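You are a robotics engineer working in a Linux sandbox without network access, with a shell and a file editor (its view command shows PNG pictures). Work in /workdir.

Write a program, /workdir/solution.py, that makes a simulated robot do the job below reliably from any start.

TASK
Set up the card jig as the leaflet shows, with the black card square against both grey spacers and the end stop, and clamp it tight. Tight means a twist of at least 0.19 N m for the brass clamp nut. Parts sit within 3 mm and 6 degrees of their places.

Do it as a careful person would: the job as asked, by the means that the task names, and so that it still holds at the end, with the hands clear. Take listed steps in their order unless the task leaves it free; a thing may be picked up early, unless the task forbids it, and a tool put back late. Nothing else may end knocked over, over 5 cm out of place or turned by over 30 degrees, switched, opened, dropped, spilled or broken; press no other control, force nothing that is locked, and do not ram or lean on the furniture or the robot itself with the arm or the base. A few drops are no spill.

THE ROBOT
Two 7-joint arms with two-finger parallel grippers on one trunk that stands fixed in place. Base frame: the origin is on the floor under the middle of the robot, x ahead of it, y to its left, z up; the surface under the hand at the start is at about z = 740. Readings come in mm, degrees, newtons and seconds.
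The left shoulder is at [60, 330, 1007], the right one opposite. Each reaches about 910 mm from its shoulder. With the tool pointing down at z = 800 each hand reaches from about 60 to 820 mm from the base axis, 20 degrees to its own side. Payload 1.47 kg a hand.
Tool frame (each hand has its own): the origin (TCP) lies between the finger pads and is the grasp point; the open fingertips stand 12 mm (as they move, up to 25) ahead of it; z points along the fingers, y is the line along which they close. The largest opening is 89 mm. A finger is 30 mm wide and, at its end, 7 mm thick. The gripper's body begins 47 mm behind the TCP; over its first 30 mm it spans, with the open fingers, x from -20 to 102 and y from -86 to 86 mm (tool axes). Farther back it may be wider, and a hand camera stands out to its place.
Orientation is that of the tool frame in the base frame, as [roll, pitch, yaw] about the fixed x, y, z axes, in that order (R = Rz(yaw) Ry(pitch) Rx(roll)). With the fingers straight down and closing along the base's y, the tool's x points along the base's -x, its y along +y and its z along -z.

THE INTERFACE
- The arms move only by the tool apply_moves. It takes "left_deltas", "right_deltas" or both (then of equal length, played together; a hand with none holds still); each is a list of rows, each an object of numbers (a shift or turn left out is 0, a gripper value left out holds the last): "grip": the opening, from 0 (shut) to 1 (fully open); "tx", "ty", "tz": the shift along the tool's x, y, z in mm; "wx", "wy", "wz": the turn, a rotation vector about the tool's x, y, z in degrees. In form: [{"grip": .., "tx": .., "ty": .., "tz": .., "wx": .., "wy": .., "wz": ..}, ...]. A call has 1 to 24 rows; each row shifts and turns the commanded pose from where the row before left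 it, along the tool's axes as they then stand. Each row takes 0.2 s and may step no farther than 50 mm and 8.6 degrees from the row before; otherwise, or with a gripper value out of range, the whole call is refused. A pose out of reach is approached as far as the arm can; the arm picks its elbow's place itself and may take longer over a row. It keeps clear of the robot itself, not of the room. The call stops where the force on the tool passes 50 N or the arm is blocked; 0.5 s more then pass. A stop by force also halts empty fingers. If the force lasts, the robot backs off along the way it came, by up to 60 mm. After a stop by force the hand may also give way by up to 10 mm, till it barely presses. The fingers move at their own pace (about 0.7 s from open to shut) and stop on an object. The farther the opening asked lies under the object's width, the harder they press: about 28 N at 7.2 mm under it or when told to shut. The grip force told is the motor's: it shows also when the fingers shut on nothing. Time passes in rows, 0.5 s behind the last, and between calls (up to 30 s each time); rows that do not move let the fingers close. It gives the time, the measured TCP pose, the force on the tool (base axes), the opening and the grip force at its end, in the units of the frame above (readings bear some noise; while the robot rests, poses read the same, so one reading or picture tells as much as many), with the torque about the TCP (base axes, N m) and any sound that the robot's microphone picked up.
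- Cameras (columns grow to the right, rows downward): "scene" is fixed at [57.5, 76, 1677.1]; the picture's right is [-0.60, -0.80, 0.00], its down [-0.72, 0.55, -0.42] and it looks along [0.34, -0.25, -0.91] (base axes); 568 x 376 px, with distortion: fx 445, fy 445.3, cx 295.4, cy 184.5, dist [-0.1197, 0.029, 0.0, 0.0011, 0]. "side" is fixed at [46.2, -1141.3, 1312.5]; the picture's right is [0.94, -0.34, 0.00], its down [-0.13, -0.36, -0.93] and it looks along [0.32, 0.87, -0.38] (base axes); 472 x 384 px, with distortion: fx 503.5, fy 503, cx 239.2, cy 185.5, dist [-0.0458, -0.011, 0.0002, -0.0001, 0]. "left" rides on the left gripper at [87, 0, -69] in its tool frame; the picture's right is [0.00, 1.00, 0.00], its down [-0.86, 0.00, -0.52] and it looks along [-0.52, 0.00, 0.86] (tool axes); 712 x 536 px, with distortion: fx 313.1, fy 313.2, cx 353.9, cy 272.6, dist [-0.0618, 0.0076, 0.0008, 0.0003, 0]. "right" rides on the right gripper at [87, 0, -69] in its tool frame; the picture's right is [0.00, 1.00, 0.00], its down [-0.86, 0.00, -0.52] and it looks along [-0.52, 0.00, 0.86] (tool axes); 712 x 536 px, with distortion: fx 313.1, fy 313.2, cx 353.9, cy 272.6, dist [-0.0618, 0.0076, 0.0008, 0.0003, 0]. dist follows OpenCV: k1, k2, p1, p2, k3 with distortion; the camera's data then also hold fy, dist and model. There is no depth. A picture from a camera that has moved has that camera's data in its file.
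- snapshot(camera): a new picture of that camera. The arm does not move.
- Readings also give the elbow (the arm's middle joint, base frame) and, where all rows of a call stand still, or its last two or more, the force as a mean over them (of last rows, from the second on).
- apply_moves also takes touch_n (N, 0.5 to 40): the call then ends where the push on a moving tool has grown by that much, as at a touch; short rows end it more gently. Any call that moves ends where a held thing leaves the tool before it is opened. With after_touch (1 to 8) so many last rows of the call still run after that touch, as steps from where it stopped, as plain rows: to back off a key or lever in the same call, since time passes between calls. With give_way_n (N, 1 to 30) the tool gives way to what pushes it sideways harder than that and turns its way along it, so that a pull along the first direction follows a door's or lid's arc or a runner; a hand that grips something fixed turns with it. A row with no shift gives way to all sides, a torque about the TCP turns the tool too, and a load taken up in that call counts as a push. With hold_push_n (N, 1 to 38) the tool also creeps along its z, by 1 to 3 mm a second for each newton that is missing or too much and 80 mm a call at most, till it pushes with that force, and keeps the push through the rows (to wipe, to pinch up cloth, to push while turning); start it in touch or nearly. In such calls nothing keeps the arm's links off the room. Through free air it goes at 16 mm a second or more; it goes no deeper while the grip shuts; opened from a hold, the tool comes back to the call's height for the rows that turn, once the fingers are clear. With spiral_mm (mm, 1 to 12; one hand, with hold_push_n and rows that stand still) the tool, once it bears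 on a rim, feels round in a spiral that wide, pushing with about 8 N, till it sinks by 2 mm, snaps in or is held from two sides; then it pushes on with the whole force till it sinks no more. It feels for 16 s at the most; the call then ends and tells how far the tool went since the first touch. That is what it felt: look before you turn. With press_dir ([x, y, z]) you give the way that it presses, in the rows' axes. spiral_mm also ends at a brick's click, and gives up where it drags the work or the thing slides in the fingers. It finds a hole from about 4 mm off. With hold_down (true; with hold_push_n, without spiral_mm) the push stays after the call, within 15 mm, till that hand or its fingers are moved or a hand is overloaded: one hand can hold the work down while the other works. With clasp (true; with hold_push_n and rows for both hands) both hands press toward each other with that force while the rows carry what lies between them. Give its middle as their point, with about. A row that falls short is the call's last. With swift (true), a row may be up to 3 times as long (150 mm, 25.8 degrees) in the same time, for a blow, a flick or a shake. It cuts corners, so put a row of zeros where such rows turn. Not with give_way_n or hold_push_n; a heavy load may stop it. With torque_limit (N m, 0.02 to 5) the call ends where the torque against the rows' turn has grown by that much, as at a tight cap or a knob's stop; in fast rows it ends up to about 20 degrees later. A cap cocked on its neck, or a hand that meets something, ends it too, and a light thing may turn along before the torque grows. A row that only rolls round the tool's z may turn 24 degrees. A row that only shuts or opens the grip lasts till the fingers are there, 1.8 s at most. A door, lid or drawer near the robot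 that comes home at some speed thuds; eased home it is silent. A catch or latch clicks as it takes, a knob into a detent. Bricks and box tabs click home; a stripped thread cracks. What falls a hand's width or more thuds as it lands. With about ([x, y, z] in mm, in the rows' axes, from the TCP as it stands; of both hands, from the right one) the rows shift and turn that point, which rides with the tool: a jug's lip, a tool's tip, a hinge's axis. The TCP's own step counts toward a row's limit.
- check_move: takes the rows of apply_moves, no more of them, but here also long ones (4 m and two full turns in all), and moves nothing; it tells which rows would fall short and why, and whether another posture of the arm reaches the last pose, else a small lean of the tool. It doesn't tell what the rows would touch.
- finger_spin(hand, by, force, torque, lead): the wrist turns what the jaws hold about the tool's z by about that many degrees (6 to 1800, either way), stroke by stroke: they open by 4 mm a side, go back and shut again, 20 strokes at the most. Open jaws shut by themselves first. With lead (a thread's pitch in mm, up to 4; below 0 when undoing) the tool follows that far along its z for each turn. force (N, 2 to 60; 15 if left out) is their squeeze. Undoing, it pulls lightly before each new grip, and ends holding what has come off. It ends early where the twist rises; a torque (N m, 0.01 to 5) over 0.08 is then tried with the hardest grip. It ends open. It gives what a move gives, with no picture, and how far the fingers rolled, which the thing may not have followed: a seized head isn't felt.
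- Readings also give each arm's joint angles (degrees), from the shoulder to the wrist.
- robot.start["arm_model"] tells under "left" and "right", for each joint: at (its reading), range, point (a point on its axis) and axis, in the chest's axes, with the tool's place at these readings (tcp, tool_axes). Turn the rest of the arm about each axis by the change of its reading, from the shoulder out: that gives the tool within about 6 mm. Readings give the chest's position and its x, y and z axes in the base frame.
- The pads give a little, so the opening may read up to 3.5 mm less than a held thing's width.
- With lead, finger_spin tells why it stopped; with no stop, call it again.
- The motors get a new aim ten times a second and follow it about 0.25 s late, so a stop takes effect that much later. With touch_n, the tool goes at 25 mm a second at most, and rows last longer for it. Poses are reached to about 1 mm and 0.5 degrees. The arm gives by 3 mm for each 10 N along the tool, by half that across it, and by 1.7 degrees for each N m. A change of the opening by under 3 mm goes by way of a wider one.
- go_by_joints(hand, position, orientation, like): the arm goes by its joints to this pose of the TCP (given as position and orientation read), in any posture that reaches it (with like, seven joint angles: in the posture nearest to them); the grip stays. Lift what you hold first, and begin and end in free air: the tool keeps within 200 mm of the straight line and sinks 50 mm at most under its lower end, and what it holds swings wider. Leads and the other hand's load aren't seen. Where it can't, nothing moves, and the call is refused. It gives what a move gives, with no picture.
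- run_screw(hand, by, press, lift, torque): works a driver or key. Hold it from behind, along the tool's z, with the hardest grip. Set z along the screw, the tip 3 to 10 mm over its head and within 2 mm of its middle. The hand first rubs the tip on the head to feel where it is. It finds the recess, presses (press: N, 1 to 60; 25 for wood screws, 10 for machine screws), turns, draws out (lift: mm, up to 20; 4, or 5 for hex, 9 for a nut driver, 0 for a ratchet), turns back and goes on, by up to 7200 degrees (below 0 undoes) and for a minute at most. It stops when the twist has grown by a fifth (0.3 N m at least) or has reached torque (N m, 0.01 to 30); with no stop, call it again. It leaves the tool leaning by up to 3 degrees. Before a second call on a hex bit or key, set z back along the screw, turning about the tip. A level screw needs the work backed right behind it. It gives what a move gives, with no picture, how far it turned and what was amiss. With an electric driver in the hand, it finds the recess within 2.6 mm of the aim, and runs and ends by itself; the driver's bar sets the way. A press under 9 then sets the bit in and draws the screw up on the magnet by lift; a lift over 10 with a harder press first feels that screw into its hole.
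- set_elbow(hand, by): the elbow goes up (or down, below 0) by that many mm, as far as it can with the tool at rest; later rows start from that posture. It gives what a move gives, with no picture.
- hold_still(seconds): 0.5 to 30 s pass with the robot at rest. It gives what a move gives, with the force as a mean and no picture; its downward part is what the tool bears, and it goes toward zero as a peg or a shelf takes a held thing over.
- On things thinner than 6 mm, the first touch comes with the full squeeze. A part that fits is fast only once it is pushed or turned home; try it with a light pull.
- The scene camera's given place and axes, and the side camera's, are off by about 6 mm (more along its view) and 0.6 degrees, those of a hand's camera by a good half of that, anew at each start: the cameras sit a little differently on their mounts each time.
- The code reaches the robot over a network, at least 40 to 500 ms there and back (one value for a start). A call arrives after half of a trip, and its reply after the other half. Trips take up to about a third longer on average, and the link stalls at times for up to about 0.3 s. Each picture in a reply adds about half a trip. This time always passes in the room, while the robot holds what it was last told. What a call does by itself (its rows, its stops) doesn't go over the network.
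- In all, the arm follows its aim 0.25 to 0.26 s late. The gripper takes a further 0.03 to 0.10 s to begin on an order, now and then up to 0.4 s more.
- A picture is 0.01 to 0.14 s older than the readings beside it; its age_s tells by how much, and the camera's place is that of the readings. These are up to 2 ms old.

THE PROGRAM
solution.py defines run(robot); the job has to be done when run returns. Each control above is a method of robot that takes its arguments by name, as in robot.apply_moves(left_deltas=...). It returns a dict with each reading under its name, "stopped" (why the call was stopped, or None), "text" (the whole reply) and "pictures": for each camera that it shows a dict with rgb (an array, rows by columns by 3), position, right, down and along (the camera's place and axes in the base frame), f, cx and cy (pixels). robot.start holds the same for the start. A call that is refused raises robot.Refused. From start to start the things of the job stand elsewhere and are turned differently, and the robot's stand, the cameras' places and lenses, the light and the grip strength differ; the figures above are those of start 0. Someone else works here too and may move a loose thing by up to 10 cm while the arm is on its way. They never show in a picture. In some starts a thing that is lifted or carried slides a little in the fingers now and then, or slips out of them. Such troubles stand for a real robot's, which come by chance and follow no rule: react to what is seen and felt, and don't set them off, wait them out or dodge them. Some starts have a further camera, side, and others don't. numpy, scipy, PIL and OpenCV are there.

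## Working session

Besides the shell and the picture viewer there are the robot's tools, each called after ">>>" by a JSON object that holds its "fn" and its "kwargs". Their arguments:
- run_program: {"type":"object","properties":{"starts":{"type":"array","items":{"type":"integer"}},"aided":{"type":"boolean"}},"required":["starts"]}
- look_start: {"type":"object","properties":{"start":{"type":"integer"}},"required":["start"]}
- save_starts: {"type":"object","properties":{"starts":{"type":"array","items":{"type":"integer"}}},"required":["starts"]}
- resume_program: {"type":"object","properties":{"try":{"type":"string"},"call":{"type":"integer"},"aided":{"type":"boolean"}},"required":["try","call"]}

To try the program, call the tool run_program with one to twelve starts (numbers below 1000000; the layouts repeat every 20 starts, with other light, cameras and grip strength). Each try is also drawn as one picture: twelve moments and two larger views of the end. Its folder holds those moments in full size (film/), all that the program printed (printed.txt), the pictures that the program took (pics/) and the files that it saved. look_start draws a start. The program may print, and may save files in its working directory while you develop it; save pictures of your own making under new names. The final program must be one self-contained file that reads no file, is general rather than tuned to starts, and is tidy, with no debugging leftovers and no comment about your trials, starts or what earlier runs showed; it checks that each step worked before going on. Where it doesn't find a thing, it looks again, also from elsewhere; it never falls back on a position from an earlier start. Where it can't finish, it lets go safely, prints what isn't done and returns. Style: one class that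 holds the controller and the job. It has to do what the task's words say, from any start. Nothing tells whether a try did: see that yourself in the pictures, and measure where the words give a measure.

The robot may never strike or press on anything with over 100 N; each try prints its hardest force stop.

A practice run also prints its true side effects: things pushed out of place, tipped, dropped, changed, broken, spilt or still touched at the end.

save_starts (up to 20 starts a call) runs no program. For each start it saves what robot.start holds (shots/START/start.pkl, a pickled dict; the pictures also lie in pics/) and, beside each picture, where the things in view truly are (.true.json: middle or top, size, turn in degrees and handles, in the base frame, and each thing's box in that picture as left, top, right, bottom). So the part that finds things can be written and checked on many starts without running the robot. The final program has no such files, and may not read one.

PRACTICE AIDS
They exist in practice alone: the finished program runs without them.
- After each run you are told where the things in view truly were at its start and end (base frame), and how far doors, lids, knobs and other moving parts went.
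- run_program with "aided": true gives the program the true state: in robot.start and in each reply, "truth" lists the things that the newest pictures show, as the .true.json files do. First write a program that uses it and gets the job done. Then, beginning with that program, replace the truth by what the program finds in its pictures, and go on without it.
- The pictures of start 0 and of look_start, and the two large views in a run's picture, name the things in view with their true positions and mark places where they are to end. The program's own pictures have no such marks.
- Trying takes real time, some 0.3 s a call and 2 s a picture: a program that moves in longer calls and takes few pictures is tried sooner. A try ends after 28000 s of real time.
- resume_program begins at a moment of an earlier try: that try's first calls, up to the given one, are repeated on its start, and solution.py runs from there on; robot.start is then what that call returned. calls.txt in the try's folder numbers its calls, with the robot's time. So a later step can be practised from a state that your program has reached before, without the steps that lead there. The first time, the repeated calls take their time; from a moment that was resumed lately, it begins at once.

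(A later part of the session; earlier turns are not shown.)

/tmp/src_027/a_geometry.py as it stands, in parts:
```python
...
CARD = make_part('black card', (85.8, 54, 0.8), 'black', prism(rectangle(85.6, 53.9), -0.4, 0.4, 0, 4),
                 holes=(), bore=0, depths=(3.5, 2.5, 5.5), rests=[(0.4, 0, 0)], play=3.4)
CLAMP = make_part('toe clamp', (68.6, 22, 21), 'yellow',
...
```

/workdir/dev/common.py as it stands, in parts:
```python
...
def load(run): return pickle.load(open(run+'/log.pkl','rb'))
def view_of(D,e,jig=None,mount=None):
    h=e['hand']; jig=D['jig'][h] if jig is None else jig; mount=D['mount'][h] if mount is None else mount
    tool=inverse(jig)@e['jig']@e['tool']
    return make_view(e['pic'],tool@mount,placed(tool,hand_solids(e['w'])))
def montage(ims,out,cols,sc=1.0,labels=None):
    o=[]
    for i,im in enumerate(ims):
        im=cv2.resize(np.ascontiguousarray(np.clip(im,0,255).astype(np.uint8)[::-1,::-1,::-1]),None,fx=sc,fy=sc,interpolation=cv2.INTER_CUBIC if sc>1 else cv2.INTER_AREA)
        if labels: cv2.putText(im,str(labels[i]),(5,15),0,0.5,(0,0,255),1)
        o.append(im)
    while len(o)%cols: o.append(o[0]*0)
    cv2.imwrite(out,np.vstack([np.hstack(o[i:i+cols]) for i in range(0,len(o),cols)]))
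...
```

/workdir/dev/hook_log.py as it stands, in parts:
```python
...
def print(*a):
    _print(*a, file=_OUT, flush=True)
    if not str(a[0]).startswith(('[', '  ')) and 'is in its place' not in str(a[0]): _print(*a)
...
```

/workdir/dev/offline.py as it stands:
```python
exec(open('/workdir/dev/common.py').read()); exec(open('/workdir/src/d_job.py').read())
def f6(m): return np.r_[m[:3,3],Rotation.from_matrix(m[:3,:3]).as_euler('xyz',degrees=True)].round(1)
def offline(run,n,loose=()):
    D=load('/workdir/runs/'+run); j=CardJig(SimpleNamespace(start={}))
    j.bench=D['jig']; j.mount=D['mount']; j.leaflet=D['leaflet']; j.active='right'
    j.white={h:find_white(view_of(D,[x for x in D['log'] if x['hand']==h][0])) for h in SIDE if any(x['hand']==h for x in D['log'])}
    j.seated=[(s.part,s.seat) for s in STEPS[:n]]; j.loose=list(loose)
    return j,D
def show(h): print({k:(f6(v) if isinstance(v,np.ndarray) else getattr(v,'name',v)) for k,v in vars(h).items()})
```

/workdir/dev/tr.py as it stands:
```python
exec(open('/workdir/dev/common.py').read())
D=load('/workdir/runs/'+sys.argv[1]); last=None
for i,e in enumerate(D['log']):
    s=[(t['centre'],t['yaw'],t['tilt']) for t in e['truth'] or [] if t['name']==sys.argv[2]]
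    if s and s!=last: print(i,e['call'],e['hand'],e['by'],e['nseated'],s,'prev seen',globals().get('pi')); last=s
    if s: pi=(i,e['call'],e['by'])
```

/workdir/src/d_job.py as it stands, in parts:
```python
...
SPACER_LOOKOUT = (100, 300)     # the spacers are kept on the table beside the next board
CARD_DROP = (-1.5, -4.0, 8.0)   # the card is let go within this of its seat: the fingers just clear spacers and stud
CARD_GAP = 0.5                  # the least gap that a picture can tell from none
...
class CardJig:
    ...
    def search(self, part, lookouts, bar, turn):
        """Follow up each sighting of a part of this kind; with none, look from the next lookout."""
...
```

```bash
cd /workdir; sed -n 160,250p runs/028_start165/log.txt | grep -v "< scan\|fit measure_hold\|changed by as" | sed 's/  */ /g' | cut -c1-260; python dev/tr.py 028_start165 'metal card' | tail -20
```

```text
[669 c265] < is_seated step end stop [50.1 7.6 10.6 -0.2 0.1 89.9] -> True
The end stop is in its place.
 call 268 go_by_joints left [22.4, -44.6, -20.6, 137.2, -14.3, 85.9, -123.1] -> [16.7, -3.2, 25.0, 116.4, 1.3, 66.3, -140.9]
[699 c274] < inspect black card [ 40.7 145.3 0.6 0.2 0. -0. ] -> ([ 40.7 145.2 0.4 -0. -0. -0.1], (view, view))
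[699 c274] < is_seated step black card [ 40.7 145.2 0.4 -0. -0. -0.1] -> False
[699 c274] < plan [ 40.7 145.2 0.4 -0. -0. -0.1] seating -> {part=black card hand=left room=7 held=[ -0. 0. 18.8 180. 0. 180. ] across=54.00 cost=0.00 pinch=False target=[-3.5 4. 20.4 0. 0. 0. ]}
[715 c276] fit take black card [ 40.6 145.3 0.3 -0. -0. -0.1] 0.98 moved [-0. 0. -0. -0. -0. -0.] pic 56
[724 c281] < take -> True held [ 0.2 0. 18.4 180. 0. -180. ] w 54.10
[726 c282] DROPPED black card [ 40.4 145.1 41.1 0.1 -0. 0.1]
[728 c283] !! travel failed left [ -3.3 4. 48.8 180. -0. -180. ] at [ 40.6 145.1 59.3 179.9 0. -179.9] (7.80, 9.10, 16.90, 133.30, -4.40, 38.20, -151.80) stretch 412.61 wrist 42.31
[728 c283] < lay_card -> False [ 40.4 145.1 40.9 0.1 -0. 0.1]
[728 c283] > give_up_hold
The black card slipped out of the fingers.
[732 c285] < let_go -> [ 40.4 145.1 40.9 0.1 -0. 0.1]
[732 c285] < give_up_hold -> None
[749 c291] < inspect black card [ 40.4 145.1 -11.6 0.1 -0. 0.1] -> ([ 37.9 143.8 0.7 0. -0. -0.5], (view, view))
[749 c291] < is_seated step black card [ 37.9 143.8 0.7 0. -0. -0.5] -> False
[749 c291] < plan [ 37.9 143.8 0.7 0. -0. -0.5] seating -> {part=black card hand=left room=7 held=[ -0. 0. 18.8 180. 0. 180. ] across=54.00 cost=0.00 pinch=False target=[-3.5 4. 20.4 0. 0. 0. ]}
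[763 c293] fit take black card [ 39.1 142.9 0.7 -0. -0. -0.5] 0.94 moved [ 1.2 -0.9 0.1 -0. -0. 0.1] pic 59
[774 c299] < take -> False held [ -0.9 1.3 19.3 -179.9 -0.2 -179.9] w 67.50
[791 c305] < inspect black card [ 37.9 143.8 0.7 0. -0. -0.5] -> ([ 37.7 179.9 -10.5 9.9 -1.8 -179.6], (view, view))
[791 c305] < is_seated step black card [ 37.7 179.9 -10.5 9.9 -1.8 -179.6] -> False
[791 c305] < plan [ 37.7 179.9 -10.5 9.9 -1.8 -179.6] seating -> {part=black card hand=left room=7 held=[ 28.8 0. 19.4 -164. 0. -90. ] across=85.80 cost=60.28 pinch=False target=[ -3.5 4. 20.4 0. 0. 180. ]}
[815 c308] fit take black card [ 37.6 179.5 -10. 10.2 -1.4 179.5] 0.42 moved [-0.1 0.3 -0.1 -0. -0.1 -0.7] pic 62
[815 c308] < take -> False held [ 28.8 0. 19.4 -164. 0. -90. ] w 88.70
[837 c315] < inspect black card [ 37.7 179.9 -10.5 9.9 -1.8 -179.6] -> ([ 37.9 179.5 -10.3 -11.5 2. -0.1], (view, view))
[837 c315] < is_seated step black card [ 37.9 179.5 -10.3 -11.5 2. -0.1] -> False
[837 c315] < plan [ 37.9 179.5 -10.3 -11.5 2. -0.1] seating -> {part=black card hand=left room=7 held=[-28.8 0. 19.4 164. 0. -90. ] across=85.80 cost=56.72 pinch=False target=[-3.5 4. 20.4 0. 0. 0. ]}
[858 c317] fit take black card [ 37.4 179.5 -10.2 -10.8 1.8 0.9] 0.48 moved [-0.5 -0.1 -0. -0.1 -0.1 0.8] pic 65
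[858 c317] < take -> False held [-28.8 0. 19.4 164. 0. -90. ] w 88.70
[876 c323] < inspect black card [ 37.9 179.5 -10.3 -11.5 2. -0.1] -> ([ 37.9 179.6 -10.1 -11.6 2.3 -0.1], (view, view))
[876 c323] < is_seated step black card [ 37.9 179.6 -10.1 -11.6 2.3 -0.1] -> False
[876 c323] < plan [ 37.9 179.6 -10.1 -11.6 2.3 -0.1] seating -> {part=black card hand=right room=7 held=[-28.8 0. 19.4 164. 0. -90. ] across=85.80 cost=57.62 pinch=False target=[-3.5 4. 20.4 0. 0. 0. ]}
 call 326 go_by_joints right [11.3, -41.5, -13.7, 137.2, -9.3, 83.8, -129.5] -> [18.0, -2.8, 23.8, 116.0, 1.1, 66.5, -140.9]
[910 c330] fit take black card [ 37.4 180.3 -9.6 -11. 3. 1.5] 0.47 moved [-0.4 0.7 0.1 -0.1 -0.2 1.2] pic 68
[910 c330] < take -> False held [-28.8 0. 19.4 164. 0. -90. ] w 88.90
[935 c339] < inspect black card [ 37.9 179.6 -10.1 -11.6 2.3 -0.1] -> ([ 38. 179.6 -10.4 -11.5 2.3 -0.2], (view, view))
[935 c339] < is_seated step black card [ 38. 179.6 -10.4 -11.5 2.3 -0.2] -> False
[935 c339] < plan [ 38. 179.6 -10.4 -11.5 2.3 -0.2] seating -> {part=black card hand=right room=7 held=[ 28.8 0. 19.4 164. 0. 90. ] across=85.80 cost=58.73 pinch=False target=[-3.5 4. 20.4 0. 0. 0. ]}
[935 c339] > push_clear black card [ 38. 179.6 -10.4 -11.5 2.3 -0.2]
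[979 c346] < push_clear -> None
[1003 c353] < inspect black card [ 55.7 161.9 -10.4 -11.5 2.3 -0.2] -> ([ 38. 179.1 -12. 16. -0.1 180. ], (view, view))
[1003 c353] < is_seated step black card [ 38. 179.1 -12. 16. -0.1 180. ] -> False
[1003 c353] < plan [ 38. 179.1 -12. 16. -0.1 180. ] seating -> {part=black card hand=right room=7 held=[ 28.8 0. 19.4 -164. 0. -90. ] across=85.80 cost=53.57 pinch=False target=[ -3.5 4. 20.4 0. 0. 180. ]}
 call 356 go_by_joints right [43.4, -52.5, -32.5, 136.4, -25.2, 91.3, -110.0] -> [18.6, -2.9, 23.2, 116.1, 1.3, 66.6, -140.7]
[1036 c358] fit take black card [ 37.5 179.4 -12.9 15.4 -0.3 180. ] 0.69 moved [ 0.3 -0.1 0. -0. -0. -0. ] pic 73
[1044 c361] < take -> True held [ 27.9 0. 20.1 -163.7 -0. -90. ] w 85.10
[1051 c365] < measure_hold -> True [ 28.2 -0.1 19.8 -166.5 -0.1 -89.9] pic 74
[1051 c365] plate ([-0.6 -3.9 -0.1 0. 0. -0.3], 0.36)
[1058 c369] plate ([ -1. -12.6 -0.1 0. 0. -0.3], 1.00)
 call 370 apply_moves ['_send2', 'move', 'travel'] {'stopped': 'stopped in row 4 (right hand): the held thing left the tool; the comma'} F [-1.2, 0.2, -0.6] w 3.3
[1061 c370] !! travel failed right [ -4.4 -40.6 43. -179.9 -13.5 89.8] at [ 18.5 0.3 162.8 179.7 -12.3 -176.6] (9.10, 19.00, 32.50, 102.30, -2.50, 71.10, -141.20) stretch 351.93 wrist 129.16
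[1061 c370] < lay_card -> False [-13.2 -1.7 149.5 1.2 0.4 -86.8]
[1061 c370] > give_up_hold
The black card slipped out of the fingers.
[1064 c372] < let_go -> [-13.2 -1.7 149.5 1.2 0.4 -86.8]
[1064 c372] < give_up_hold -> None
[1082 c378] < inspect black card [-13.2 -1.7 12.4 1.2 0.4 -86.8] -> ([-20.7 -15.8 13.3 2.9 -4.2 68.5], (view, view))
[1082 c378] < is_seated step black card [-20.7 -15.8 13.3 2.9 -4.2 68.5] -> False
[1082 c378] < plan [-20.7 -15.8 13.3 2.9 -4.2 68.5] seating -> None
[1082 c378] > rearrange black card [-20.7 -15.8 13.3 2.9 -4.2 68.5]
[1082 c378] < plan [-20.7 -15.8 13.3 2.9 -4.2 68.5] moving -> {part=black card hand=right room=7 held=[ -0. 0. 10.1 164. 0. 90. ] across=85.80 cost=40.57 pinch=False target=[ 40.5 145. 3. 0. 0. 0. ]}
[1116 c381] fit take black card [-20.9 -15.8 13.3 2.6 -4.3 68.4] 0.97 moved [-0.1 0.1 0. -0. -0. -0.1] pic 78
[1124 c385] < take -> True held [ 0.1 0. 10.3 164. 0. 90. ] w 85.80
[1131 c389] < measure_hold -> True [ 0.3 -0. 10.3 163.9 -0.1 89.9] pic 79
[1138 c392] < let_go -> [ 41.4 143.1 0.7 -0.1 -0. 0.2]
[1138 c392] < rearrange -> None
[1162 c400] < inspect black card [ 41.4 143.1 -11.6 -0.1 -0. 0.2] -> ([ 42. 142.9 0.5 -0. -0. 0.3], (view, view))
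[1162 c400] < is_seated step black card [ 42. 142.9 0.5 -0. -0. 0.3] -> False
64 315 left ['look_at', 'inspect', 'g', 'search'] 4 [([460.0, 179.0, 748.0], 90.0, 165), ([668.0, 290.0, 740.0], -90.0, 0), ([669.0, 291.0, 742.0], -90.0, 0), ([669.0, 291.0, 741.0], -91.0, 0)] prev seen (63, 312, ['look_at', 'inspect', 'g', 'search'])
65 317 left ['take', 'g', 'place', 'run'] 4 [([460.0, 179.0, 748.0], 90.0, 165), ([668.0, 290.0, 740.0], -90.0, 0), ([669.0, 291.0, 741.0], -91.0, 0), ([669.0, 291.0, 742.0], -90.0, 0)] prev seen (64, 315, ['look_at', 'inspect', 'g', 'search'])
66 320 left ['look_at', 'inspect', 'g', 'search'] 4 [([460.0, 179.0, 748.0], 90.0, 165), ([669.0, 291.0, 742.0], -90.0, 0)] prev seen (65, 317, ['take', 'g', 'place', 'run'])
67 323 left ['look_at', 'inspect', 'g', 'search'] 4 [([460.0, 179.0, 748.0], 90.0, 165), ([668.0, 290.0, 740.0], -90.0, 0), ([669.0, 291.0, 742.0], -90.0, 0), ([669.0, 291.0, 741.0], -91.0, 0)] prev seen (66, 320, ['look_at', 'inspect', 'g', 'search'])
68 330 right ['take', 'g', 'place', 'run'] 4 [([460.0, 179.0, 748.0], 90.0, 165), ([668.0, 290.0, 740.0], -90.0, 0), ([669.0, 291.0, 741.0], -91.0, 0), ([669.0, 291.0, 742.0], -90.0, 0)] prev seen (67, 323, ['look_at', 'inspect', 'g', 'search'])
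69 336 left ['look_at', 'inspect', 'g', 'search'] 4 [([460.0, 179.0, 748.0], 90.0, 165), ([668.0, 290.0, 740.0], -90.0, 0), ([669.0, 291.0, 742.0], -90.0, 0)] prev seen (68, 330, ['take', 'g', 'place', 'run'])
70 339 left ['look_at', 'inspect', 'g', 'search'] 4 [([460.0, 179.0, 748.0], 90.0, 165), ([668.0, 290.0, 740.0], -90.0, 0), ([669.0, 291.0, 742.0], -90.0, 0), ([669.0, 291.0, 741.0], -91.0, 0)] prev seen (69, 336, ['look_at', 'inspect', 'g', 'search'])
71 350 left ['look_at', 'inspect', 'g', 'search'] 4 [([460.0, 179.0, 747.0], 90.0, 165), ([668.0, 290.0, 740.0], -90.0, 0), ([669.0, 291.0, 742.0], -90.0, 0), ([669.0, 291.0, 741.0], -91.0, 0)] prev seen (70, 339, ['look_at', 'inspect', 'g', 'search'])
73 358 right ['take', 'g', 'place', 'run'] 4 [([460.0, 179.0, 747.0], 90.0, 165), ([668.0, 290.0, 740.0], -90.0, 0), ([669.0, 291.0, 741.0], -91.0, 0), ([669.0, 291.0, 742.0], -90.0, 0)] prev seen (72, 353, ['look_at', 'inspect', 'g', 'search'])
74 365 right ['carry', 'line_up', 'lay_card', 'g'] 4 [([418.0, 3.0, 790.0], 90.0, 178)] prev seen (73, 358, ['take', 'g', 'place', 'run'])
75 369 right ['look_at', 'follow_plate', 'line_up', 'lay_card'] 4 [([416.0, -4.0, 925.0], -163.0, 178)] prev seen (74, 365, ['carry', 'line_up', 'lay_card', 'g'])
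76 375 right ['look_at', 'inspect', 'g', 'search'] 4 [([402.0, -16.0, 773.0], 159.0, 176)] prev seen (75, 369, ['look_at', 'follow_plate', 'line_up', 'lay_card'])
79 389 right ['carry', 'set_down', 'rearrange', 'g'] 4 [([463.0, 142.0, 776.0], 90.0, 179), ([668.0, 290.0, 740.0], -90.0, 0), ([669.0, 291.0, 741.0], -91.0, 0), ([669.0, 291.0, 742.0], -90.0, 0)] prev seen (78, 381, ['take', 'g', 'rearrange', 'g'])
80 397 left ['look_at', 'inspect', 'g', 'search'] 4 [([464.0, 142.0, 760.0], 90.0, 180), ([668.0, 290.0, 740.0], -90.0, 0), ([669.0, 291.0, 742.0], -90.0, 0)] prev seen (79, 389, ['carry', 'set_down', 'rearrange', 'g'])
81 400 left ['look_at', 'inspect', 'g', 'search'] 4 [([464.0, 142.0, 760.0], 90.0, 180), ([668.0, 290.0, 740.0], -90.0, 0), ([669.0, 291.0, 742.0], -90.0, 0), ([669.0, 291.0, 741.0], -91.0, 0)] prev seen (80, 397, ['look_at', 'inspect', 'g', 'search'])
82 405 right ['take', 'g', 'place', 'run'] 4 [([464.0, 142.0, 760.0], 90.0, 180), ([668.0, 290.0, 740.0], -90.0, 0), ([669.0, 291.0, 741.0], -91.0, 0), ([669.0, 291.0, 742.0], -90.0, 0)] prev seen (81, 400, ['look_at', 'inspect', 'g', 'search'])
83 412 right ['carry', 'line_up', 'lay_card', 'g'] 4 [([417.0, -9.0, 789.0], 90.0, 180)] prev seen (82, 405, ['take', 'g', 'place', 'run'])
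84 425 right ['place', 'run', 'run', '<module>'] 4 [([417.0, -9.0, 772.0], 89.0, 180)] prev seen (83, 412, ['carry', 'line_up', 'lay_card', 'g'])
86 440 right ['look_at', 'measure_gaps', 'square_card', 'run'] 5 [([420.0, -4.0, 772.0], 89.0, 180)] prev seen (85, 430, ['look_at', 'measure_gaps', 'square_card', 'run'])
113 589 right ['tighten', 'g', 'run', 'run'] 7 [([419.0, -5.0, 772.0], 89.0, 180)] prev seen (112, 576, ['look_at', 'measure_gaps', 'square_card', 'run'])
```

```bash
cd /workdir; python - <<'E'
exec(open('/workdir/dev/offline.py').read())
D=load('/workdir/runs/028_start165')
for i in range(53,66):
    e=D['log'][i]
    print(i,e['call'],e['by'][:2],[(t['name'][:8],t['centre'],t['yaw']) for t in e['truth'] if t['name'] in ('card jig board','jig plate','riser block','end stop','toe clamp') or (t['name']=='metal card' and t['centre'][0]<600)])
ims=[view_of(D,D['log'][i]).image for i in (57,58,59,60,61,62)]
montage(ims,'/workdir/dev/o.png',3,0.7,(57,58,59,60,61,62))
E
sed -n 293,301p runs/028_start165/calls.txt | cut -c1-300
```

```text
53 265 ['place', 'run'] [('riser bl', [421.0, 7.0, 766.0], 90.0), ('end stop', [473.0, 7.0, 770.0], 90.0), ('metal ca', [463.0, 145.0, 760.0], -90.0), ('toe clam', [553.0, -118.0, 745.0], 125.0), ('jig plat', [423.0, -1.0, 771.0], -90.0), ('card jig', [415.0, -5.0, 751.0], -90.0)]
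54 271 ['look_at', 'inspect'] [('riser bl', [421.0, 7.0, 766.0], 90.0), ('end stop', [473.0, 7.0, 770.0], 90.0), ('metal ca', [463.0, 145.0, 760.0], -90.0), ('toe clam', [553.0, -118.0, 745.0], 125.0), ('jig plat', [423.0, -1.0, 771.0], -90.0), ('card jig', [415.0, -5.0, 751.0], -90.0)]
55 274 ['look_at', 'inspect'] [('riser bl', [421.0, 7.0, 766.0], 90.0), ('end stop', [473.0, 7.0, 770.0], 90.0), ('metal ca', [463.0, 145.0, 760.0], -90.0), ('toe clam', [553.0, -118.0, 745.0], 125.0), ('jig plat', [423.0, -1.0, 771.0], -90.0), ('card jig', [415.0, -5.0, 751.0], -90.0)]
56 276 ['take', 'g'] [('riser bl', [421.0, 7.0, 766.0], 90.0), ('end stop', [473.0, 7.0, 770.0], 90.0), ('metal ca', [463.0, 145.0, 760.0], -90.0), ('toe clam', [553.0, -118.0, 745.0], 125.0), ('jig plat', [423.0, -1.0, 771.0], -90.0), ('card jig', [415.0, -5.0, 751.0], -90.0)]
57 288 ['look_at', 'inspect'] [('riser bl', [421.0, 7.0, 766.0], 90.0), ('end stop', [473.0, 7.0, 770.0], 90.0), ('metal ca', [460.0, 143.0, 760.0], -90.0), ('toe clam', [553.0, -118.0, 745.0], 125.0), ('jig plat', [423.0, -1.0, 771.0], -90.0), ('card jig', [415.0, -5.0, 751.0], -90.0)]
58 291 ['look_at', 'inspect'] [('riser bl', [421.0, 7.0, 766.0], 90.0), ('end stop', [473.0, 7.0, 770.0], 90.0), ('metal ca', [460.0, 143.0, 760.0], -90.0), ('toe clam', [553.0, -118.0, 745.0], 125.0), ('jig plat', [423.0, -1.0, 771.0], -90.0), ('card jig', [415.0, -5.0, 751.0], -90.0)]
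59 293 ['take', 'g'] [('riser bl', [421.0, 7.0, 766.0], 90.0), ('end stop', [473.0, 7.0, 770.0], 90.0), ('metal ca', [460.0, 143.0, 760.0], -90.0), ('toe clam', [553.0, -118.0, 745.0], 125.0), ('jig plat', [423.0, -1.0, 771.0], -90.0), ('card jig', [415.0, -5.0, 751.0], -90.0)]
60 302 ['look_at', 'inspect'] [('riser bl', [420.0, -5.0, 766.0], 90.0), ('end stop', [471.0, -6.0, 770.0], 90.0), ('metal ca', [460.0, 179.0, 748.0], 90.0), ('toe clam', [553.0, -118.0, 745.0], 125.0), ('jig plat', [422.0, -13.0, 771.0], -90.0), ('card jig', [414.0, -18.0, 751.0], -90.0)]
61 305 ['look_at', 'inspect'] [('riser bl', [420.0, -5.0, 766.0], 90.0), ('end stop', [471.0, -6.0, 770.0], 90.0), ('metal ca', [460.0, 179.0, 748.0], 90.0), ('toe clam', [553.0, -118.0, 745.0], 125.0), ('jig plat', [422.0, -13.0, 771.0], -90.0), ('card jig', [414.0, -18.0, 751.0], -90.0)]
62 308 ['take', 'g'] [('riser bl', [420.0, -5.0, 766.0], 90.0), ('end stop', [471.0, -6.0, 770.0], 90.0), ('metal ca', [460.0, 179.0, 748.0], 90.0), ('toe clam', [553.0, -118.0, 745.0], 125.0), ('jig plat', [422.0, -13.0, 771.0], -90.0), ('card jig', [414.0, -18.0, 751.0], -90.0)]
63 312 ['look_at', 'inspect'] [('riser bl', [420.0, -5.0, 766.0], 90.0), ('end stop', [471.0, -6.0, 770.0], 90.0), ('metal ca', [460.0, 179.0, 748.0], 90.0), ('toe clam', [553.0, -118.0, 745.0], 125.0), ('jig plat', [422.0, -13.0, 771.0], -90.0), ('card jig', [414.0, -18.0, 751.0], -90.0)]
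64 315 ['look_at', 'inspect'] [('riser bl', [420.0, -5.0, 766.0], 90.0), ('end stop', [471.0, -6.0, 770.0], 90.0), ('metal ca', [460.0, 179.0, 748.0], 90.0), ('toe clam', [553.0, -118.0, 745.0], 125.0), ('jig plat', [422.0, -13.0, 771.0], -90.0), ('card jig', [414.0, -18.0, 751.0], -90.0)]
65 317 ['take', 'g'] [('riser bl', [420.0, -5.0, 766.0], 90.0), ('end stop', [471.0, -6.0, 770.0], 90.0), ('metal ca', [460.0, 179.0, 748.0], 90.0), ('toe clam', [553.0, -118.0, 745.0], 125.0), ('jig plat', [422.0, -13.0, 771.0], -90.0), ('card jig', [414.0, -18.0, 751.0], -90.0)]
293 763.2 s snapshot
294 765.2 s apply_moves
295 766.2 s apply_moves
296 768.8 s apply_moves
297 770.5 s apply_moves
298 772.3 s apply_moves
299 773.7 s apply_moves
300 775.2 s apply_moves
301 776.5 s hold_still
```

View /workdir/dev/o.png

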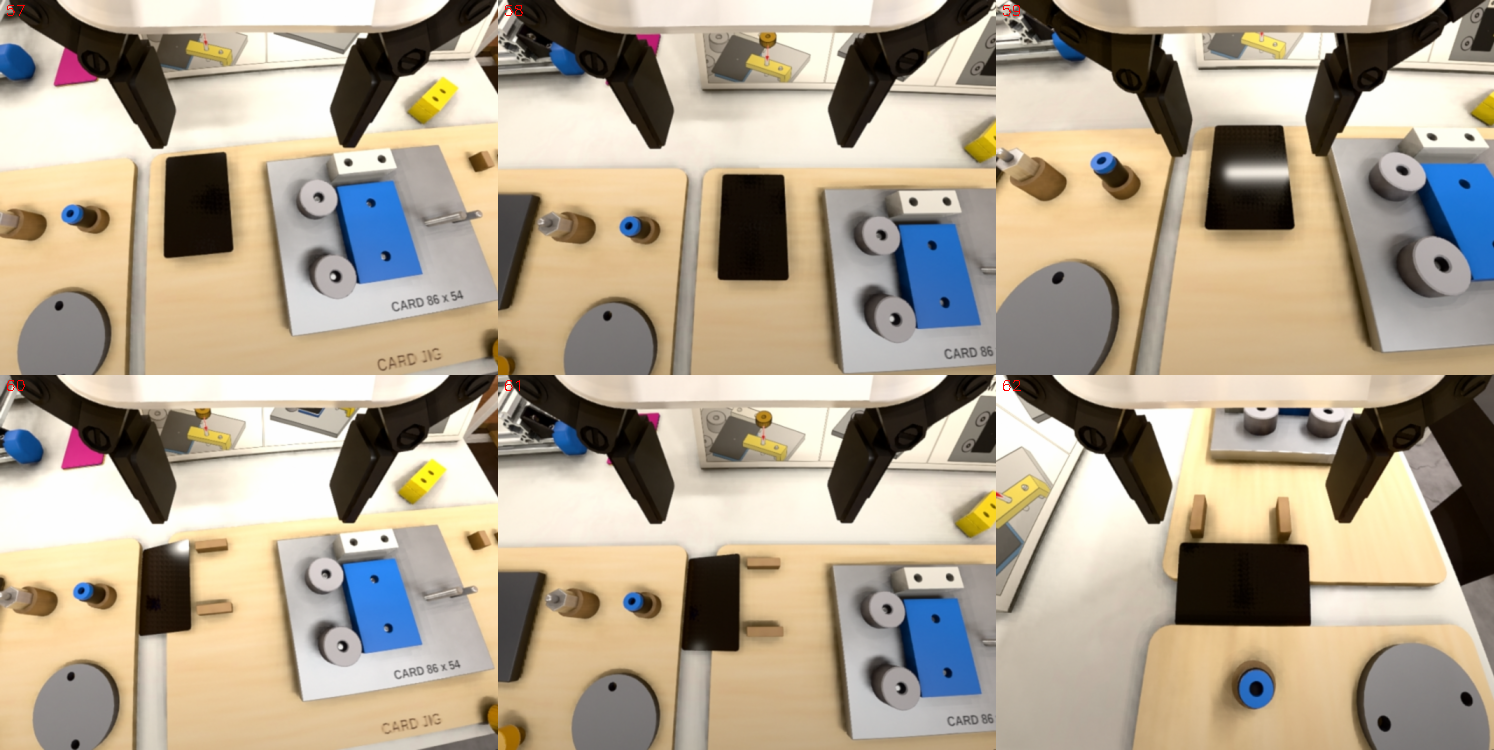

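```bash
cd /workdir; python - <<'E'
import re,glob,numpy as np
rows=[]
for r in sorted(glob.glob('runs/0[12][0-9]_*')):
    try: L=open(r+'/log.txt').read().split('\n')
    except: continue
    for i,l in enumerate(L):
        if 'fit take black card' in l:
            m=re.search(r'black card \[(.*?)\] (\S+)',l); p=np.array(m.group(1).split(),float)
            if not(abs(p[0]-41)<8 and abs(p[1]-145)<8 and p[2]>-2): continue
            mid=[]
            for k in range(i+1,i+12):
                if '< take' in L[k]: break
                mid.append(L[k])
            t=L[k]; m=re.search(r'-> (\w+) held \[(.*?)\] w (\S+)',t)
            if not m: continue
            h=np.array(m.group(2).split(),float)
            nxt=[x for x in L[k+1:k+25] if '< measure_hold' in x][:1]
            z2=np.array(re.search(r'\[([^\[]*?)\] pic',nxt[0]).group(1).split(),float) if nxt and m.group(1)=='True' else None
            rows.append((r[5:],m.group(1),p,h,m.group(3),z2,[x.strip()[:90] for x in mid]))
print(len(rows))
for r in rows:
    if r[0]>='019': print(r[0],r[1],'seen z',r[2][2],'held',r[3][:3],r[4],'later',None if r[5] is None else (r[5][2],r[5][3]),r[6])
E
```

```text
115
019_start61 True seen z 0.5 held [-0.1  0.  18.7] 54.10 later None []
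019_start68 True seen z 0.5 held [-1.   0.  20.2] 54.30 later (np.float64(19.3), np.float64(179.8)) []
019_start70 True seen z 0.8 held [-0.9  0.  17.9] 54.40 later None []
019_start77 True seen z 1.6 held [-1.1  0.  19.4] 53.50 later None []
019_start77 True seen z 0.5 held [-0.5  0.  18.6] 53.80 later None []
019_start78 True seen z 0.5 held [-0.6  0.  18. ] 53.90 later (np.float64(18.5), np.float64(179.8)) []
020_start80 True seen z 0.2 held [ 0.2  0.  19. ] 54.10 later (np.float64(18.9), np.float64(-179.8)) []
020_start80 True seen z 0.5 held [-0.1  0.  19. ] 54.10 later (np.float64(18.9), np.float64(179.8)) []
020_start81 False seen z 0.6 held [-0.2 -1.  19.5] 68.50 later None []
020_start82 True seen z 0.0 held [ 0.5  0.  18.9] 54.30 later (np.float64(18.9), np.float64(-179.9)) []
020_start83 True seen z 0.8 held [ 0.4  0.  19.4] 53.90 later (np.float64(19.8), np.float64(179.9)) []
020_start83 True seen z 0.7 held [-0.5  0.  19.1] 54.40 later (np.float64(18.8), np.float64(-179.9)) []
020_start84 True seen z 0.5 held [ 0.6  0.  19.2] 54.10 later (np.float64(19.0), np.float64(-179.8)) []
020_start85 True seen z 0.5 held [ 0.3  0.  17.8] 54.10 later (np.float64(17.5), np.float64(-179.8)) []
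020_start85 True seen z 0.7 held [-0.1  0.  19.9] 54.20 later (np.float64(19.9), np.float64(-179.9)) []
020_start90 True seen z 0.4 held [-0.4  0.  19.5] 53.90 later (np.float64(19.4), np.float64(179.9)) []
020_start97 True seen z 0.1 held [-0.3  0.  20.1] 54.00 later (np.float64(20.0), np.float64(179.9)) []
020_start98 True seen z 0.4 held [-0.3  0.  18.7] 53.90 later (np.float64(18.4), np.float64(179.8)) []
020_start99 True seen z 0.4 held [ 0.2  0.  17.4] 54.00 later None []
020_start99 True seen z 0.5 held [ 0.2  0.  19.6] 53.80 later (np.float64(19.1), np.float64(179.8)) []
023_start104 True seen z 0.2 held [-0.1  0.  17.4] 53.80 later None []
023_start104 True seen z 0.4 held [ 0.6  0.  18.6] 54.30 later (np.float64(18.5), np.float64(-179.8)) []
023_start104 True seen z 0.4 held [ 1.  0. 20.] 54.10 later (np.float64(20.2), np.float64(179.9)) []
023_start104 False seen z 1.5 held [-1.4 -1.6 19. ] 67.90 later None []
023_start104 True seen z 0.3 held [-0.3  0.  19.5] 54.00 later (np.float64(19.6), np.float64(-179.8)) []
023_start106 True seen z 0.4 held [-0.4  0.  19.2] 54.20 later None []
023_start107 False seen z 1.1 held [ 0.7 -1.7 19.7] 68.40 later None []
023_start108 True seen z 0.6 held [ 0.5  0.  18.6] 54.00 later None []
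023_start109 True seen z 0.1 held [ 0.2  0.  18.6] 54.10 later None []
023_start111 True seen z 0.5 held [ 0.4  0.  18.3] 53.80 later (np.float64(18.7), np.float64(179.8)) []
023_start111 True seen z 0.4 held [-0.2  0.  20.3] 54.20 later (np.float64(20.1), np.float64(179.8)) []
023_start112 True seen z 0.5 held [ 0.6  0.  18.4] 54.00 later (np.float64(19.0), np.float64(-179.9)) []
023_start112 True seen z 0.4 held [ 0.1  0.  19.2] 53.90 later (np.float64(19.0), np.float64(-179.9)) []
023_start113 True seen z 0.4 held [-0.4  0.  19.1] 54.30 later None []
023_start114 False seen z 0.4 held [-0.8  0.2 19.8] 67.70 later None []
023_start114 True seen z 0.5 held [ 0.7  0.  18.8] 54.20 later (np.float64(18.3), np.float64(179.8)) []
023_start114 True seen z 0.8 held [-0.7  0.  18.9] 53.90 later None []
023_start114 False seen z 0.8 held [-0.2  0.  20. ] 67.70 later None []
023_start115 True seen z 0.5 held [ 0.9  0.  19.6] 54.00 later (np.float64(9.7), np.float64(179.0)) []
023_start115 True seen z 0.6 held [-0.4  0.  17.9] 54.10 later (np.float64(17.6), np.float64(179.8)) []
023_start116 True seen z 0.1 held [-1.4  0.  18.2] 53.90 later (np.float64(19.6), np.float64(179.8)) []
023_start116 True seen z 0.3 held [-0.1  0.  19.2] 54.20 later (np.float64(19.6), np.float64(179.8)) []
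023_start117 True seen z 0.4 held [ 0.4  0.  19.1] 54.30 later (np.float64(16.8), np.float64(-179.8)) []
023_start117 True seen z 0.3 held [-0.4  0.  17.1] 54.10 later (np.float64(16.8), np.float64(-179.8)) []
023_start117 True seen z 0.4 held [ 1.   0.  17.9] 53.90 later (np.float64(18.3), np.float64(179.8)) []
024_start121 True seen z 0.2 held [ 0.4  0.  19.2] 54.10 later (np.float64(18.9), np.float64(-179.9)) []
024_start122 True seen z 1.0 held [ 0.5  0.  18.6] 54.00 later (np.float64(18.6), np.float64(-179.9)) []
024_start122 True seen z 0.6 held [ 0.7  0.  19. ] 53.90 later (np.float64(18.6), np.float64(-179.9)) []
024_start123 True seen z 0.1 held [-0.6  0.  17.6] 54.20 later None []
024_start125 True seen z 0.0 held [ 1.2  0.  20.1] 54.00 later None []
024_start125 True seen z 0.0 held [-0.5  0.  18.3] 54.20 later None []
024_start128 True seen z 0.6 held [-0.4  0.  19.5] 53.90 later (np.float64(19.9), np.float64(-179.9)) []
024_start130 True seen z 0.5 held [-0.8  0.  18.2] 54.00 later None []
024_start132 True seen z 0.5 held [-0.6  0.  19.5] 54.00 later None []
024_start133 True seen z 0.8 held [-0.6  0.  18.6] 53.90 later (np.float64(8.7), np.float64(165.1)) []
024_start133 True seen z 0.6 held [-0.4  0.  18.6] 54.00 later (np.float64(19.0), np.float64(179.8)) []
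024_start138 True seen z 1.7 held [-0.4  0.  17.8] 53.80 later (np.float64(18.5), np.float64(-179.8)) []
024_start138 True seen z 0.5 held [ 0.   0.  19.1] 54.10 later (np.float64(18.5), np.float64(-179.8)) []
024_start139 True seen z 0.8 held [-1.   0.  18.4] 53.60 later (np.float64(9.3), np.float64(-172.5)) []
024_start139 True seen z 0.7 held [-0.4  0.  17.3] 53.90 later (np.float64(17.4), np.float64(179.8)) []
026_start140 True seen z 0.7 held [-1.5  0.  18.8] 54.10 later (np.float64(18.7), np.float64(179.9)) []
026_start141 True seen z 0.5 held [-0.2  0.  18.9] 54.20 later (np.float64(18.8), np.float64(179.9)) []
026_start143 True seen z 0.4 held [-0.4  0.  17.8] 54.00 later (np.float64(17.4), np.float64(179.8)) []
026_start144 True seen z -0.5 held [ 1.2  0.  17.8] 54.20 later (np.float64(16.9), np.float64(-179.8)) []
026_start145 True seen z 0.5 held [-0.3  0.  18.1] 54.20 later (np.float64(17.8), np.float64(179.8)) []
026_start146 True seen z 0.8 held [ 0.7  0.  17.5] 53.80 later (np.float64(17.3), np.float64(-179.8)) []
026_start147 True seen z 0.3 held [-0.5  0.  18.6] 53.90 later (np.float64(18.2), np.float64(179.8)) []
026_start148 True seen z 0.4 held [-0.5  0.  18.8] 53.90 later (np.float64(18.9), np.float64(179.9)) []
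026_start149 True seen z 0.2 held [ 0.1  0.  18.6] 54.00 later (np.float64(19.0), np.float64(-179.8)) []
026_start150 True seen z 0.2 held [ 0.7  0.  19.1] 54.20 later (np.float64(19.1), np.float64(-179.8)) []
026_start151 True seen z 0.1 held [-0.3  0.  16.8] 53.80 later (np.float64(16.5), np.float64(-179.9)) []
027_start152 True seen z 0.3 held [ 0.3  0.  19.2] 53.90 later (np.float64(19.3), np.float64(179.8)) []
027_start153 True seen z 0.2 held [ 0.2  0.  18.7] 53.70 later (np.float64(18.6), np.float64(179.8)) []
027_start154 True seen z 0.3 held [ 0.7  0.  19.7] 53.90 later (np.float64(19.3), np.float64(179.8)) []
027_start155 True seen z 0.4 held [ 0.2  0.  18.8] 53.70 later (np.float64(18.6), np.float64(-179.8)) []
027_start156 True seen z 0.2 held [ 0.1  0.  18.3] 54.10 later (np.float64(18.2), np.float64(179.8)) []
027_start157 True seen z 0.3 held [ 0.6  0.  19.7] 54.00 later (np.float64(19.5), np.float64(-179.9)) []
027_start158 True seen z 0.5 held [ 0.   0.  19.3] 54.30 later (np.float64(18.7), np.float64(-179.8)) []
027_start159 True seen z 0.9 held [-0.4  0.  18.9] 53.90 later (np.float64(18.7), np.float64(180.0)) []
027_start169 False seen z 0.6 held [-0.  -0.4 20.3] 68.20 later None []
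027_start169 True seen z 0.7 held [-0.8  0.  19.5] 54.10 later (np.float64(19.7), np.float64(-179.8)) []
028_start163 True seen z 0.2 held [-0.9  0.  19. ] 54.20 later None []
028_start165 True seen z 0.3 held [ 0.2  0.  18.4] 54.10 later None []
028_start165 False seen z 0.7 held [-0.9  1.3 19.3] 67.50 later None []
028_start165 True seen z 0.5 held [ 0.   0.  18.5] 53.80 later (np.float64(18.9), np.float64(180.0)) []
028_start166 True seen z 0.2 held [-0.6  0.  19.1] 53.90 later None []
028_start166 True seen z 0.3 held [ 0.9  0.  18.4] 53.90 later (np.float64(18.0), np.float64(-179.9)) []
028_start168 True seen z 0.3 held [-0.3  0.  19.5] 53.70 later (np.float64(18.4), np.float64(179.8)) []
028_start170 True seen z 0.2 held [-0.1  0.  18.6] 54.00 later None []
028_start170 True seen z 0.4 held [-0.4  0.  18.8] 54.00 later (np.float64(18.4), np.float64(-179.9)) []
028_start173 True seen z 0.4 held [-0.1  0.  19.1] 54.20 later None []
028_start175 True seen z 0.3 held [-0.8  0.  19.2] 54.10 later (np.float64(18.6), np.float64(-179.9)) []
028_start176 True seen z 0.5 held [-0.2  0.  19.9] 53.70 later None []
028_start177 True seen z 0.5 held [ 1.3  0.  18.1] 53.80 later (np.float64(18.2), np.float64(-179.9)) []
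028_start179 True seen z 0.7 held [ 0.2  0.  18.3] 54.00 later (np.float64(18.5), np.float64(179.8)) []
```

```bash
cd /workdir; grep -l -i "crack" runs/*/log.txt | head; grep -h finger_spin runs/027_start15[2-4]/log.txt | sed 's/  */ /g' | cut -c1-260; sed -i 's/depths=(3.5, 2.5, 5.5)/depths=(5, 3.5, 2.5)/' src/a_geometry.py; sed -i 's/^CARD_DROP = (-1.5, -4.0, 8.0) /CARD_DROP = (-1.5, -4.0, 9.5) /' src/d_job.py; grep -n "CARD_DROP =" src/d_job.py; cat dev/t51.py
```

```text
 call 309 finger_spin ['g', 'run', 'run'] {'fingers rolled': 1170.0, 'strokes': 7} F [0.7, -0.1, 0.2] w 35.2
 call 310 finger_spin ['g', 'run', 'run'] {'stopped': 'the twist at the wrist rose to the torque asked for', 'fingers rolled': 1052.0, 'strokes': 8} F [0.0, -0.5, 0.0] w 35.2
 call 226 finger_spin ['g', 'run', 'run'] {'fingers rolled': 1130.0, 'strokes': 7} F [-0.3, -0.8, -1.3] w 35.9
 call 227 finger_spin ['g', 'run', 'run'] {'stopped': 'the twist at the wrist rose to the torque asked for', 'fingers rolled': 1052.0, 'strokes': 8} F [-0.6, 0.7, -0.2] w 35.6
 call 267 finger_spin ['g', 'run', 'run'] {'fingers rolled': 1130.0, 'strokes': 7} F [-0.4, -0.1, -0.5] w 36.1
 call 268 finger_spin ['g', 'run', 'run'] {'stopped': 'the twist at the wrist rose to the torque asked for', 'fingers rolled': 1052.0, 'strokes': 8} F [0.2, -0.3, -0.1] w 35.2
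8:CARD_DROP = (-1.5, -4.0, 9.5)   # the card is let go within this of its seat: the fingers just clear spacers and stud
# plan every part of every layout offline (truth poses), old vs new hand model
exec(open('/workdir/dev/offline.py').read())
import os,re
seen=set()
for r in sorted(glob.glob('/workdir/runs/0[12]*_start*'),reverse=True):
    n=int(r.split('start')[1])%20
    if n in seen or n%2!=int(sys.argv[1]) or not os.path.exists(r+'/log.txt') or not os.path.exists(r+'/log.pkl'): continue
    txt=open(r+'/log.txt').read()
    if 'square and clamped' not in txt: continue
    seen.add(n); j,D=offline(r.split('/')[-1],0)
    first={}
    for line in txt.splitlines():
        m=re.search(r'< inspect (.*?) \[.*\] -> \(\[(.*?)\]',line)
        if m:
            v=np.array(m.group(2).split(),float); part=[p for p in PN.values() if p.name==m.group(1)][0]
            M=pose(v[:3],v[5],v[4],v[3]); L=first.setdefault(part,[])
            if not L or (part is SPACER and len(L)<2 and norm(L[0][:3,3]-M[:3,3])>40): L.append(M)
    loose=[(s.part,first[s.part][i==2 and len(first[s.part])>1]) for i,s in enumerate(STEPS)]
    out=[]
    for i,s in enumerate(STEPS):
        j.seated=[(t.part,t.seat) for t in STEPS[:i]]; j.loose=loose[i:]; part,M=loose[i]
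        turns = range(0, 360, 15) if part.is_round else (0, 180) if part.symmetric else (0,)
        seats = [pose(CARD_DROP if part is CARD else (0, 0, 0)) @ s.seat @ pose(yaw=turn) for turn in turns]
        h=j.plan(part,M,seats,'seating') if nearest_rest(part,M) is part.rests[0] else 'side'
        out.append(h if h in (None,'side') else round(h.cost,1))
    print(n,r[-12:],*out,flush=True)
```

```bash
cd /workdir; grep -h "< lay_card -> True" runs/02[678]_*/log.txt | sed 's/  */ /g' | cut -c1-100 | awk '{print $0}' | head -40; grep -h "fit place black card" runs/02[678]_*/log.txt | sed 's/  */ /g' | cut -c1-140 | head -40
```

```text
[401 c157] < lay_card -> True [-3.4 4.5 14.1 0.1 0.1 -0.1]
[368 c163] < lay_card -> True [-3.7 4.2 14.7 -0. -0.2 -0.5]
[647 c247] < lay_card -> True [-3.8 4.2 15.5 0. 0. 0.4]
[369 c163] < lay_card -> True [-3.9 3.7 16.2 -0. 0.1 -0. ]
[572 c229] < lay_card -> True [-4. 4.4 16.4 0.1 -0. -0.1]
[393 c178] < lay_card -> True [-3.1 4.6 15.6 0. 0. -0.1]
[417 c176] < lay_card -> True [-3.4 3.2 17.6 -0. -0.1 -0.1]
[383 c170] < lay_card -> True [-3.8 4.1 16.1 -0.1 0.1 -0.1]
[417 c189] < lay_card -> True [-3.2 3.8 15.1 0.1 0.1 0.4]
[532 c195] < lay_card -> True [-4.5 4.8 14.8 0.2 -0.2 0.1]
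[557 c223] < lay_card -> True [-3.1 3.1 14.5 0.2 0. -0.1]
[348 c166] < lay_card -> True [-3.6 4.4 16.8 0.3 0.3 -0.3]
[475 c174] < lay_card -> True [-3.1 4.9 12.9 0.2 -0.1 -0.2]
[388 c153] < lay_card -> True [-3.6 4. 12.2 0. -0.1 0.3]
[527 c188] < lay_card -> True [-4.2 4. 13.5 -0.3 -0.3 -0.1]
[515 c187] < lay_card -> True [-3.1 4.5 16.1 0.1 0.2 -0.1]
[374 c158] < lay_card -> True [-3.6 3.8 14.9 0.1 -0.2 0.2]
[391 c170] < lay_card -> True [-3.7 4.2 12.4 -0.3 -0.1 -0.1]
[401 c155] < lay_card -> True [-3. 5.1 15.6 0. -0.2 -0. ]
[372 c158] < lay_card -> True [-3.6 3.4 15.7 0.1 0. -0.1]
[483 c181] < lay_card -> True [-3.4 4. 14.1 0.1 -0. -0.2]
[512 c188] < lay_card -> True [-3.5 3.4 15.3 0. -0.1 0.2]
[1210 c422] < lay_card -> True [-5.4 -8.3 14.9 -0.1 -0.1 -0.6]
[920 c309] < lay_card -> True [-3.9 3.6 16.2 -0.1 -0.3 0.1]
[885 c326] < lay_card -> True [-3.3 4.7 14.7 0. 0. 0.3]
[929 c322] < lay_card -> True [-3.1 4.2 15.3 0. -0.3 -0. ]
[743 c276] < lay_card -> True [-3.6 4.9 14.9 0.1 -0.2 0.2]
[706 c318] < lay_card -> True [-4. 3.3 16.6 0.1 -0.1 -0.2]
[657 c248] < lay_card -> True [-3.1 4.2 14.5 -0.1 -0. 0.2]
[405 c160] fit place black card [-2.9 4.5 13.1 -0. -0.1 -0.2] 0.99 moved [ 0.5 -0.1 0.7 -0.1 -0.2 -0.1] pic 34
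[371 c166] fit place black card [-3.3 4.3 12.5 0. -0.2 -0.5] 0.98 moved [ 0.4 0.1 0.1 0.1 -0.1 0. ] pic 37
[650 c250] fit place black card [-3.8 4.3 12.1 0.1 -0.3 0.6] 0.92 moved [ 0. 0.1 -0.3 0. -0.3 0.2] pic 60
[372 c166] fit place black card [-4.3 3.8 12.5 0. -0.1 -0.2] 0.93 moved [-0.4 0.1 0.1 0.1 -0.2 -0.2] pic 34
[574 c232] fit place black card [-3.9 4.4 12.4 0. -0.1 0.1] 0.96 moved [ 0.1 0. 0. -0.1 -0.1 0.2] pic 45
[395 c181] fit place black card [-3.4 5. 12.2 -0. -0.2 -0.4] 0.98 moved [-0.3 0.5 -0.2 -0. -0.2 -0.3] pic 40
[420 c179] fit place black card [-3.6 2.9 12.7 -0.1 -0.2 -0. ] 0.98 moved [-0.1 -0.3 0.3 -0.1 -0.1 0. ] pic 35
[386 c173] fit place black card [-3.8 4.3 12.4 -0.1 0. -0.5] 0.94 moved [ 0. 0.2 -0. -0. -0.1 -0.5] pic 37
[420 c192] fit place black card [-2.5 4. 12.5 0.1 -0.2 0.4] 0.92 moved [ 0.8 0.2 0.1 0. -0.3 0.1] pic 41
[534 c198] fit place black card [-4.8 4.8 11.8 0.1 -0.5 0.5] 0.93 moved [-0.4 -0. -0.6 -0. -0.4 0.3] pic 46
[560 c226] fit place black card [-3.2 2.9 12.4 0.2 -0.2 -0.1] 0.92 moved [-0.2 -0.2 -0. -0. -0.2 0.1] pic 47
[350 c169] fit place black card [-2.6 4.1 12.2 0.2 0. -0.8] 0.96 moved [ 1. -0.3 -0.2 -0.1 -0.2 -0.5] pic 35
[478 c177] fit place black card [-3.4 5.2 12. 0.1 -0.3 -0.2] 0.95 moved [-0.4 0.3 -0.4 -0.1 -0.2 -0. ] pic 40
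[391 c156] fit place black card [-4.1 4.5 12.2 0. -0.1 0.2] 0.97 moved [-0.5 0.5 -0.2 0. -0. -0.1] pic 34
[531 c191] fit place black card [-3.8 4. 12.2 -0.2 -0.4 -0.1] 0.96 moved [ 0.4 -0.1 -0.2 0.2 -0.2 -0. ] pic 41
[518 c190] fit place black card [-3.2 4.5 11.7 0.2 -0.5 -0.1] 0.93 moved [-0.2 0. -0.7 0. -0.7 0. ] pic 42
[377 c161] fit place black card [-3.6 4.1 12.1 0.1 -0.1 0.1] 0.94 moved [-0. 0.4 -0.3 -0.1 0.1 -0. ] pic 34
[393 c173] fit place black card [-3.7 4. 12. -0.1 0.1 -0.1] 0.97 moved [ 0. -0.2 -0.4 0.1 0.2 -0. ] pic 35
[404 c158] fit place black card [-4. 4.2 12.5 0.2 -0.1 -0.3] 0.95 moved [-1. -0.9 0.1 0.1 0.1 -0.3] pic 35
[375 c161] fit place black card [-3.4 4.1 13. 0. -0.2 -0.3] 0.96 moved [ 0.2 0.7 0.6 -0. -0.3 -0.3] pic 35
[486 c184] fit place black card [-3.3 3.9 12.6 0.1 -0.2 0.3] 0.94 moved [ 0.1 -0.1 0.2 0.1 -0.2 0.5] pic 40
[515 c191] fit place black card [-3.3 3.6 12.6 0. -0.3 0.5] 0.98 moved [ 0.2 0.2 0.2 -0. -0.2 0.4] pic 43
[1213 c425] fit place black card [-6.1 -7.7 11.4 -0. -0.4 -0.7] 0.95 moved [-0.7 0.7 -1. 0.1 -0.3 -0.1] pic 84
[923 c312] fit place black card [-3.8 3.8 12.2 -0.1 -0.3 0.2] 0.92 moved [ 0.1 0.2 -0.2 0. 0. 0.1] pic 66
[888 c329] fit place black card [-3.3 4.9 12.1 0. -0.4 0.5] 0.97 moved [ 0. 0.2 -0.3 0. -0.4 0.2] pic 63
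[932 c325] fit place black card [-2.8 4.1 12. -0. -0.4 -0.1] 0.97 moved [ 0.3 -0.1 -0.4 -0. -0. -0.1] pic 71
[746 c279] fit place black card [-2.6 5. 12.2 -0.1 -0.3 0.2] 0.91 moved [ 1. 0.1 -0.2 -0.1 -0.1 0.1] pic 59
[709 c321] fit place black card [-3.6 3. 11.9 0.1 -0.3 -0.2] 0.87 moved [ 0.4 -0.3 -0.5 -0.1 -0.2 0. ] pic 58
[660 c251] fit place black card [-2.7 4.4 12.4 -0.1 -0. 0.1] 0.97 moved [ 0.3 0.1 0. -0. -0. -0.1] pic 53
```

```bash
cd /workdir; export OMP_NUM_THREADS=1 OPENBLAS_NUM_THREADS=1; sed -i "s/else round(h.cost,1))/else (round(h.cost,1) if part is not CARD else 'card z%.1f c%.1f'%(h.held[2,3],h.cost)))/" dev/t51.py; (timeout 550 python dev/t51.py 0 > dev/o0 2>&1 & timeout 550 python dev/t51.py 1 > dev/o1 2>&1; wait); sort -n dev/o0 dev/o1
```

```text
0 026_start140 0.0 1.8 1.8 4.5 card z17.3 c0.0 5.0 1.0
1 026_start141 0.0 2.8 2.8 11.0 card z17.3 c0.0 6.5 0.0
2 027_start162 3.7 1.8 2.8 10.8 card z17.3 c0.0 18.7 1.0
3 028_start163 0.0 2.3 2.8 12.2 card z17.3 c0.0 11.7 2.2
4 026_start144 4.6 1.8 2.8 5.3 card z17.3 c1.0 13.4 1.0
5 028_start165 0.5 None 8.2 13.1 card z17.3 c0.0 4.9 1.0
6 028_start166 4.6 2.8 2.8 12.9 card z17.3 c0.5 23.7 3.5
7 026_start147 0.0 1.8 2.8 5.4 card z17.3 c0.0 5.4 6.7
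8 028_start168 0.0 1.8 2.9 5.0 card z17.3 c0.0 14.8 1.0
9 027_start169 3.7 1.9 1.8 10.8 card z17.3 c0.0 5.7 1.0
10 028_start170 0.3 2.8 1.8 9.9 card z17.3 c0.0 side 0.0
11 026_start151 0.0 2.8 3.0 11.1 card z17.3 c0.0 23.5 0.0
12 027_start152 1.4 3.3 2.8 10.3 card z17.3 c0.0 side 3.0
13 028_start173 0.3 1.8 2.6 5.1 card z17.3 c0.0 8.2 0.0
14 027_start154 0.3 1.8 6.0 11.6 card z17.3 c0.0 17.4 1.1
15 028_start175 0.3 2.8 2.2 9.9 card z17.3 c0.0 24.5 0.0
16 028_start176 0.3 1.8 2.8 9.8 card z17.3 c0.0 16.0 1.0
17 028_start177 1.3 4.0 side 16.0 card z17.3 c1.0 0.1 None
18 027_start158 0.0 1.8 2.8 10.6 card z17.3 c0.0 19.2 0.1
19 028_start179 0.0 2.8 2.8 10.9 card z17.3 c0.0 0.4 0.0
```

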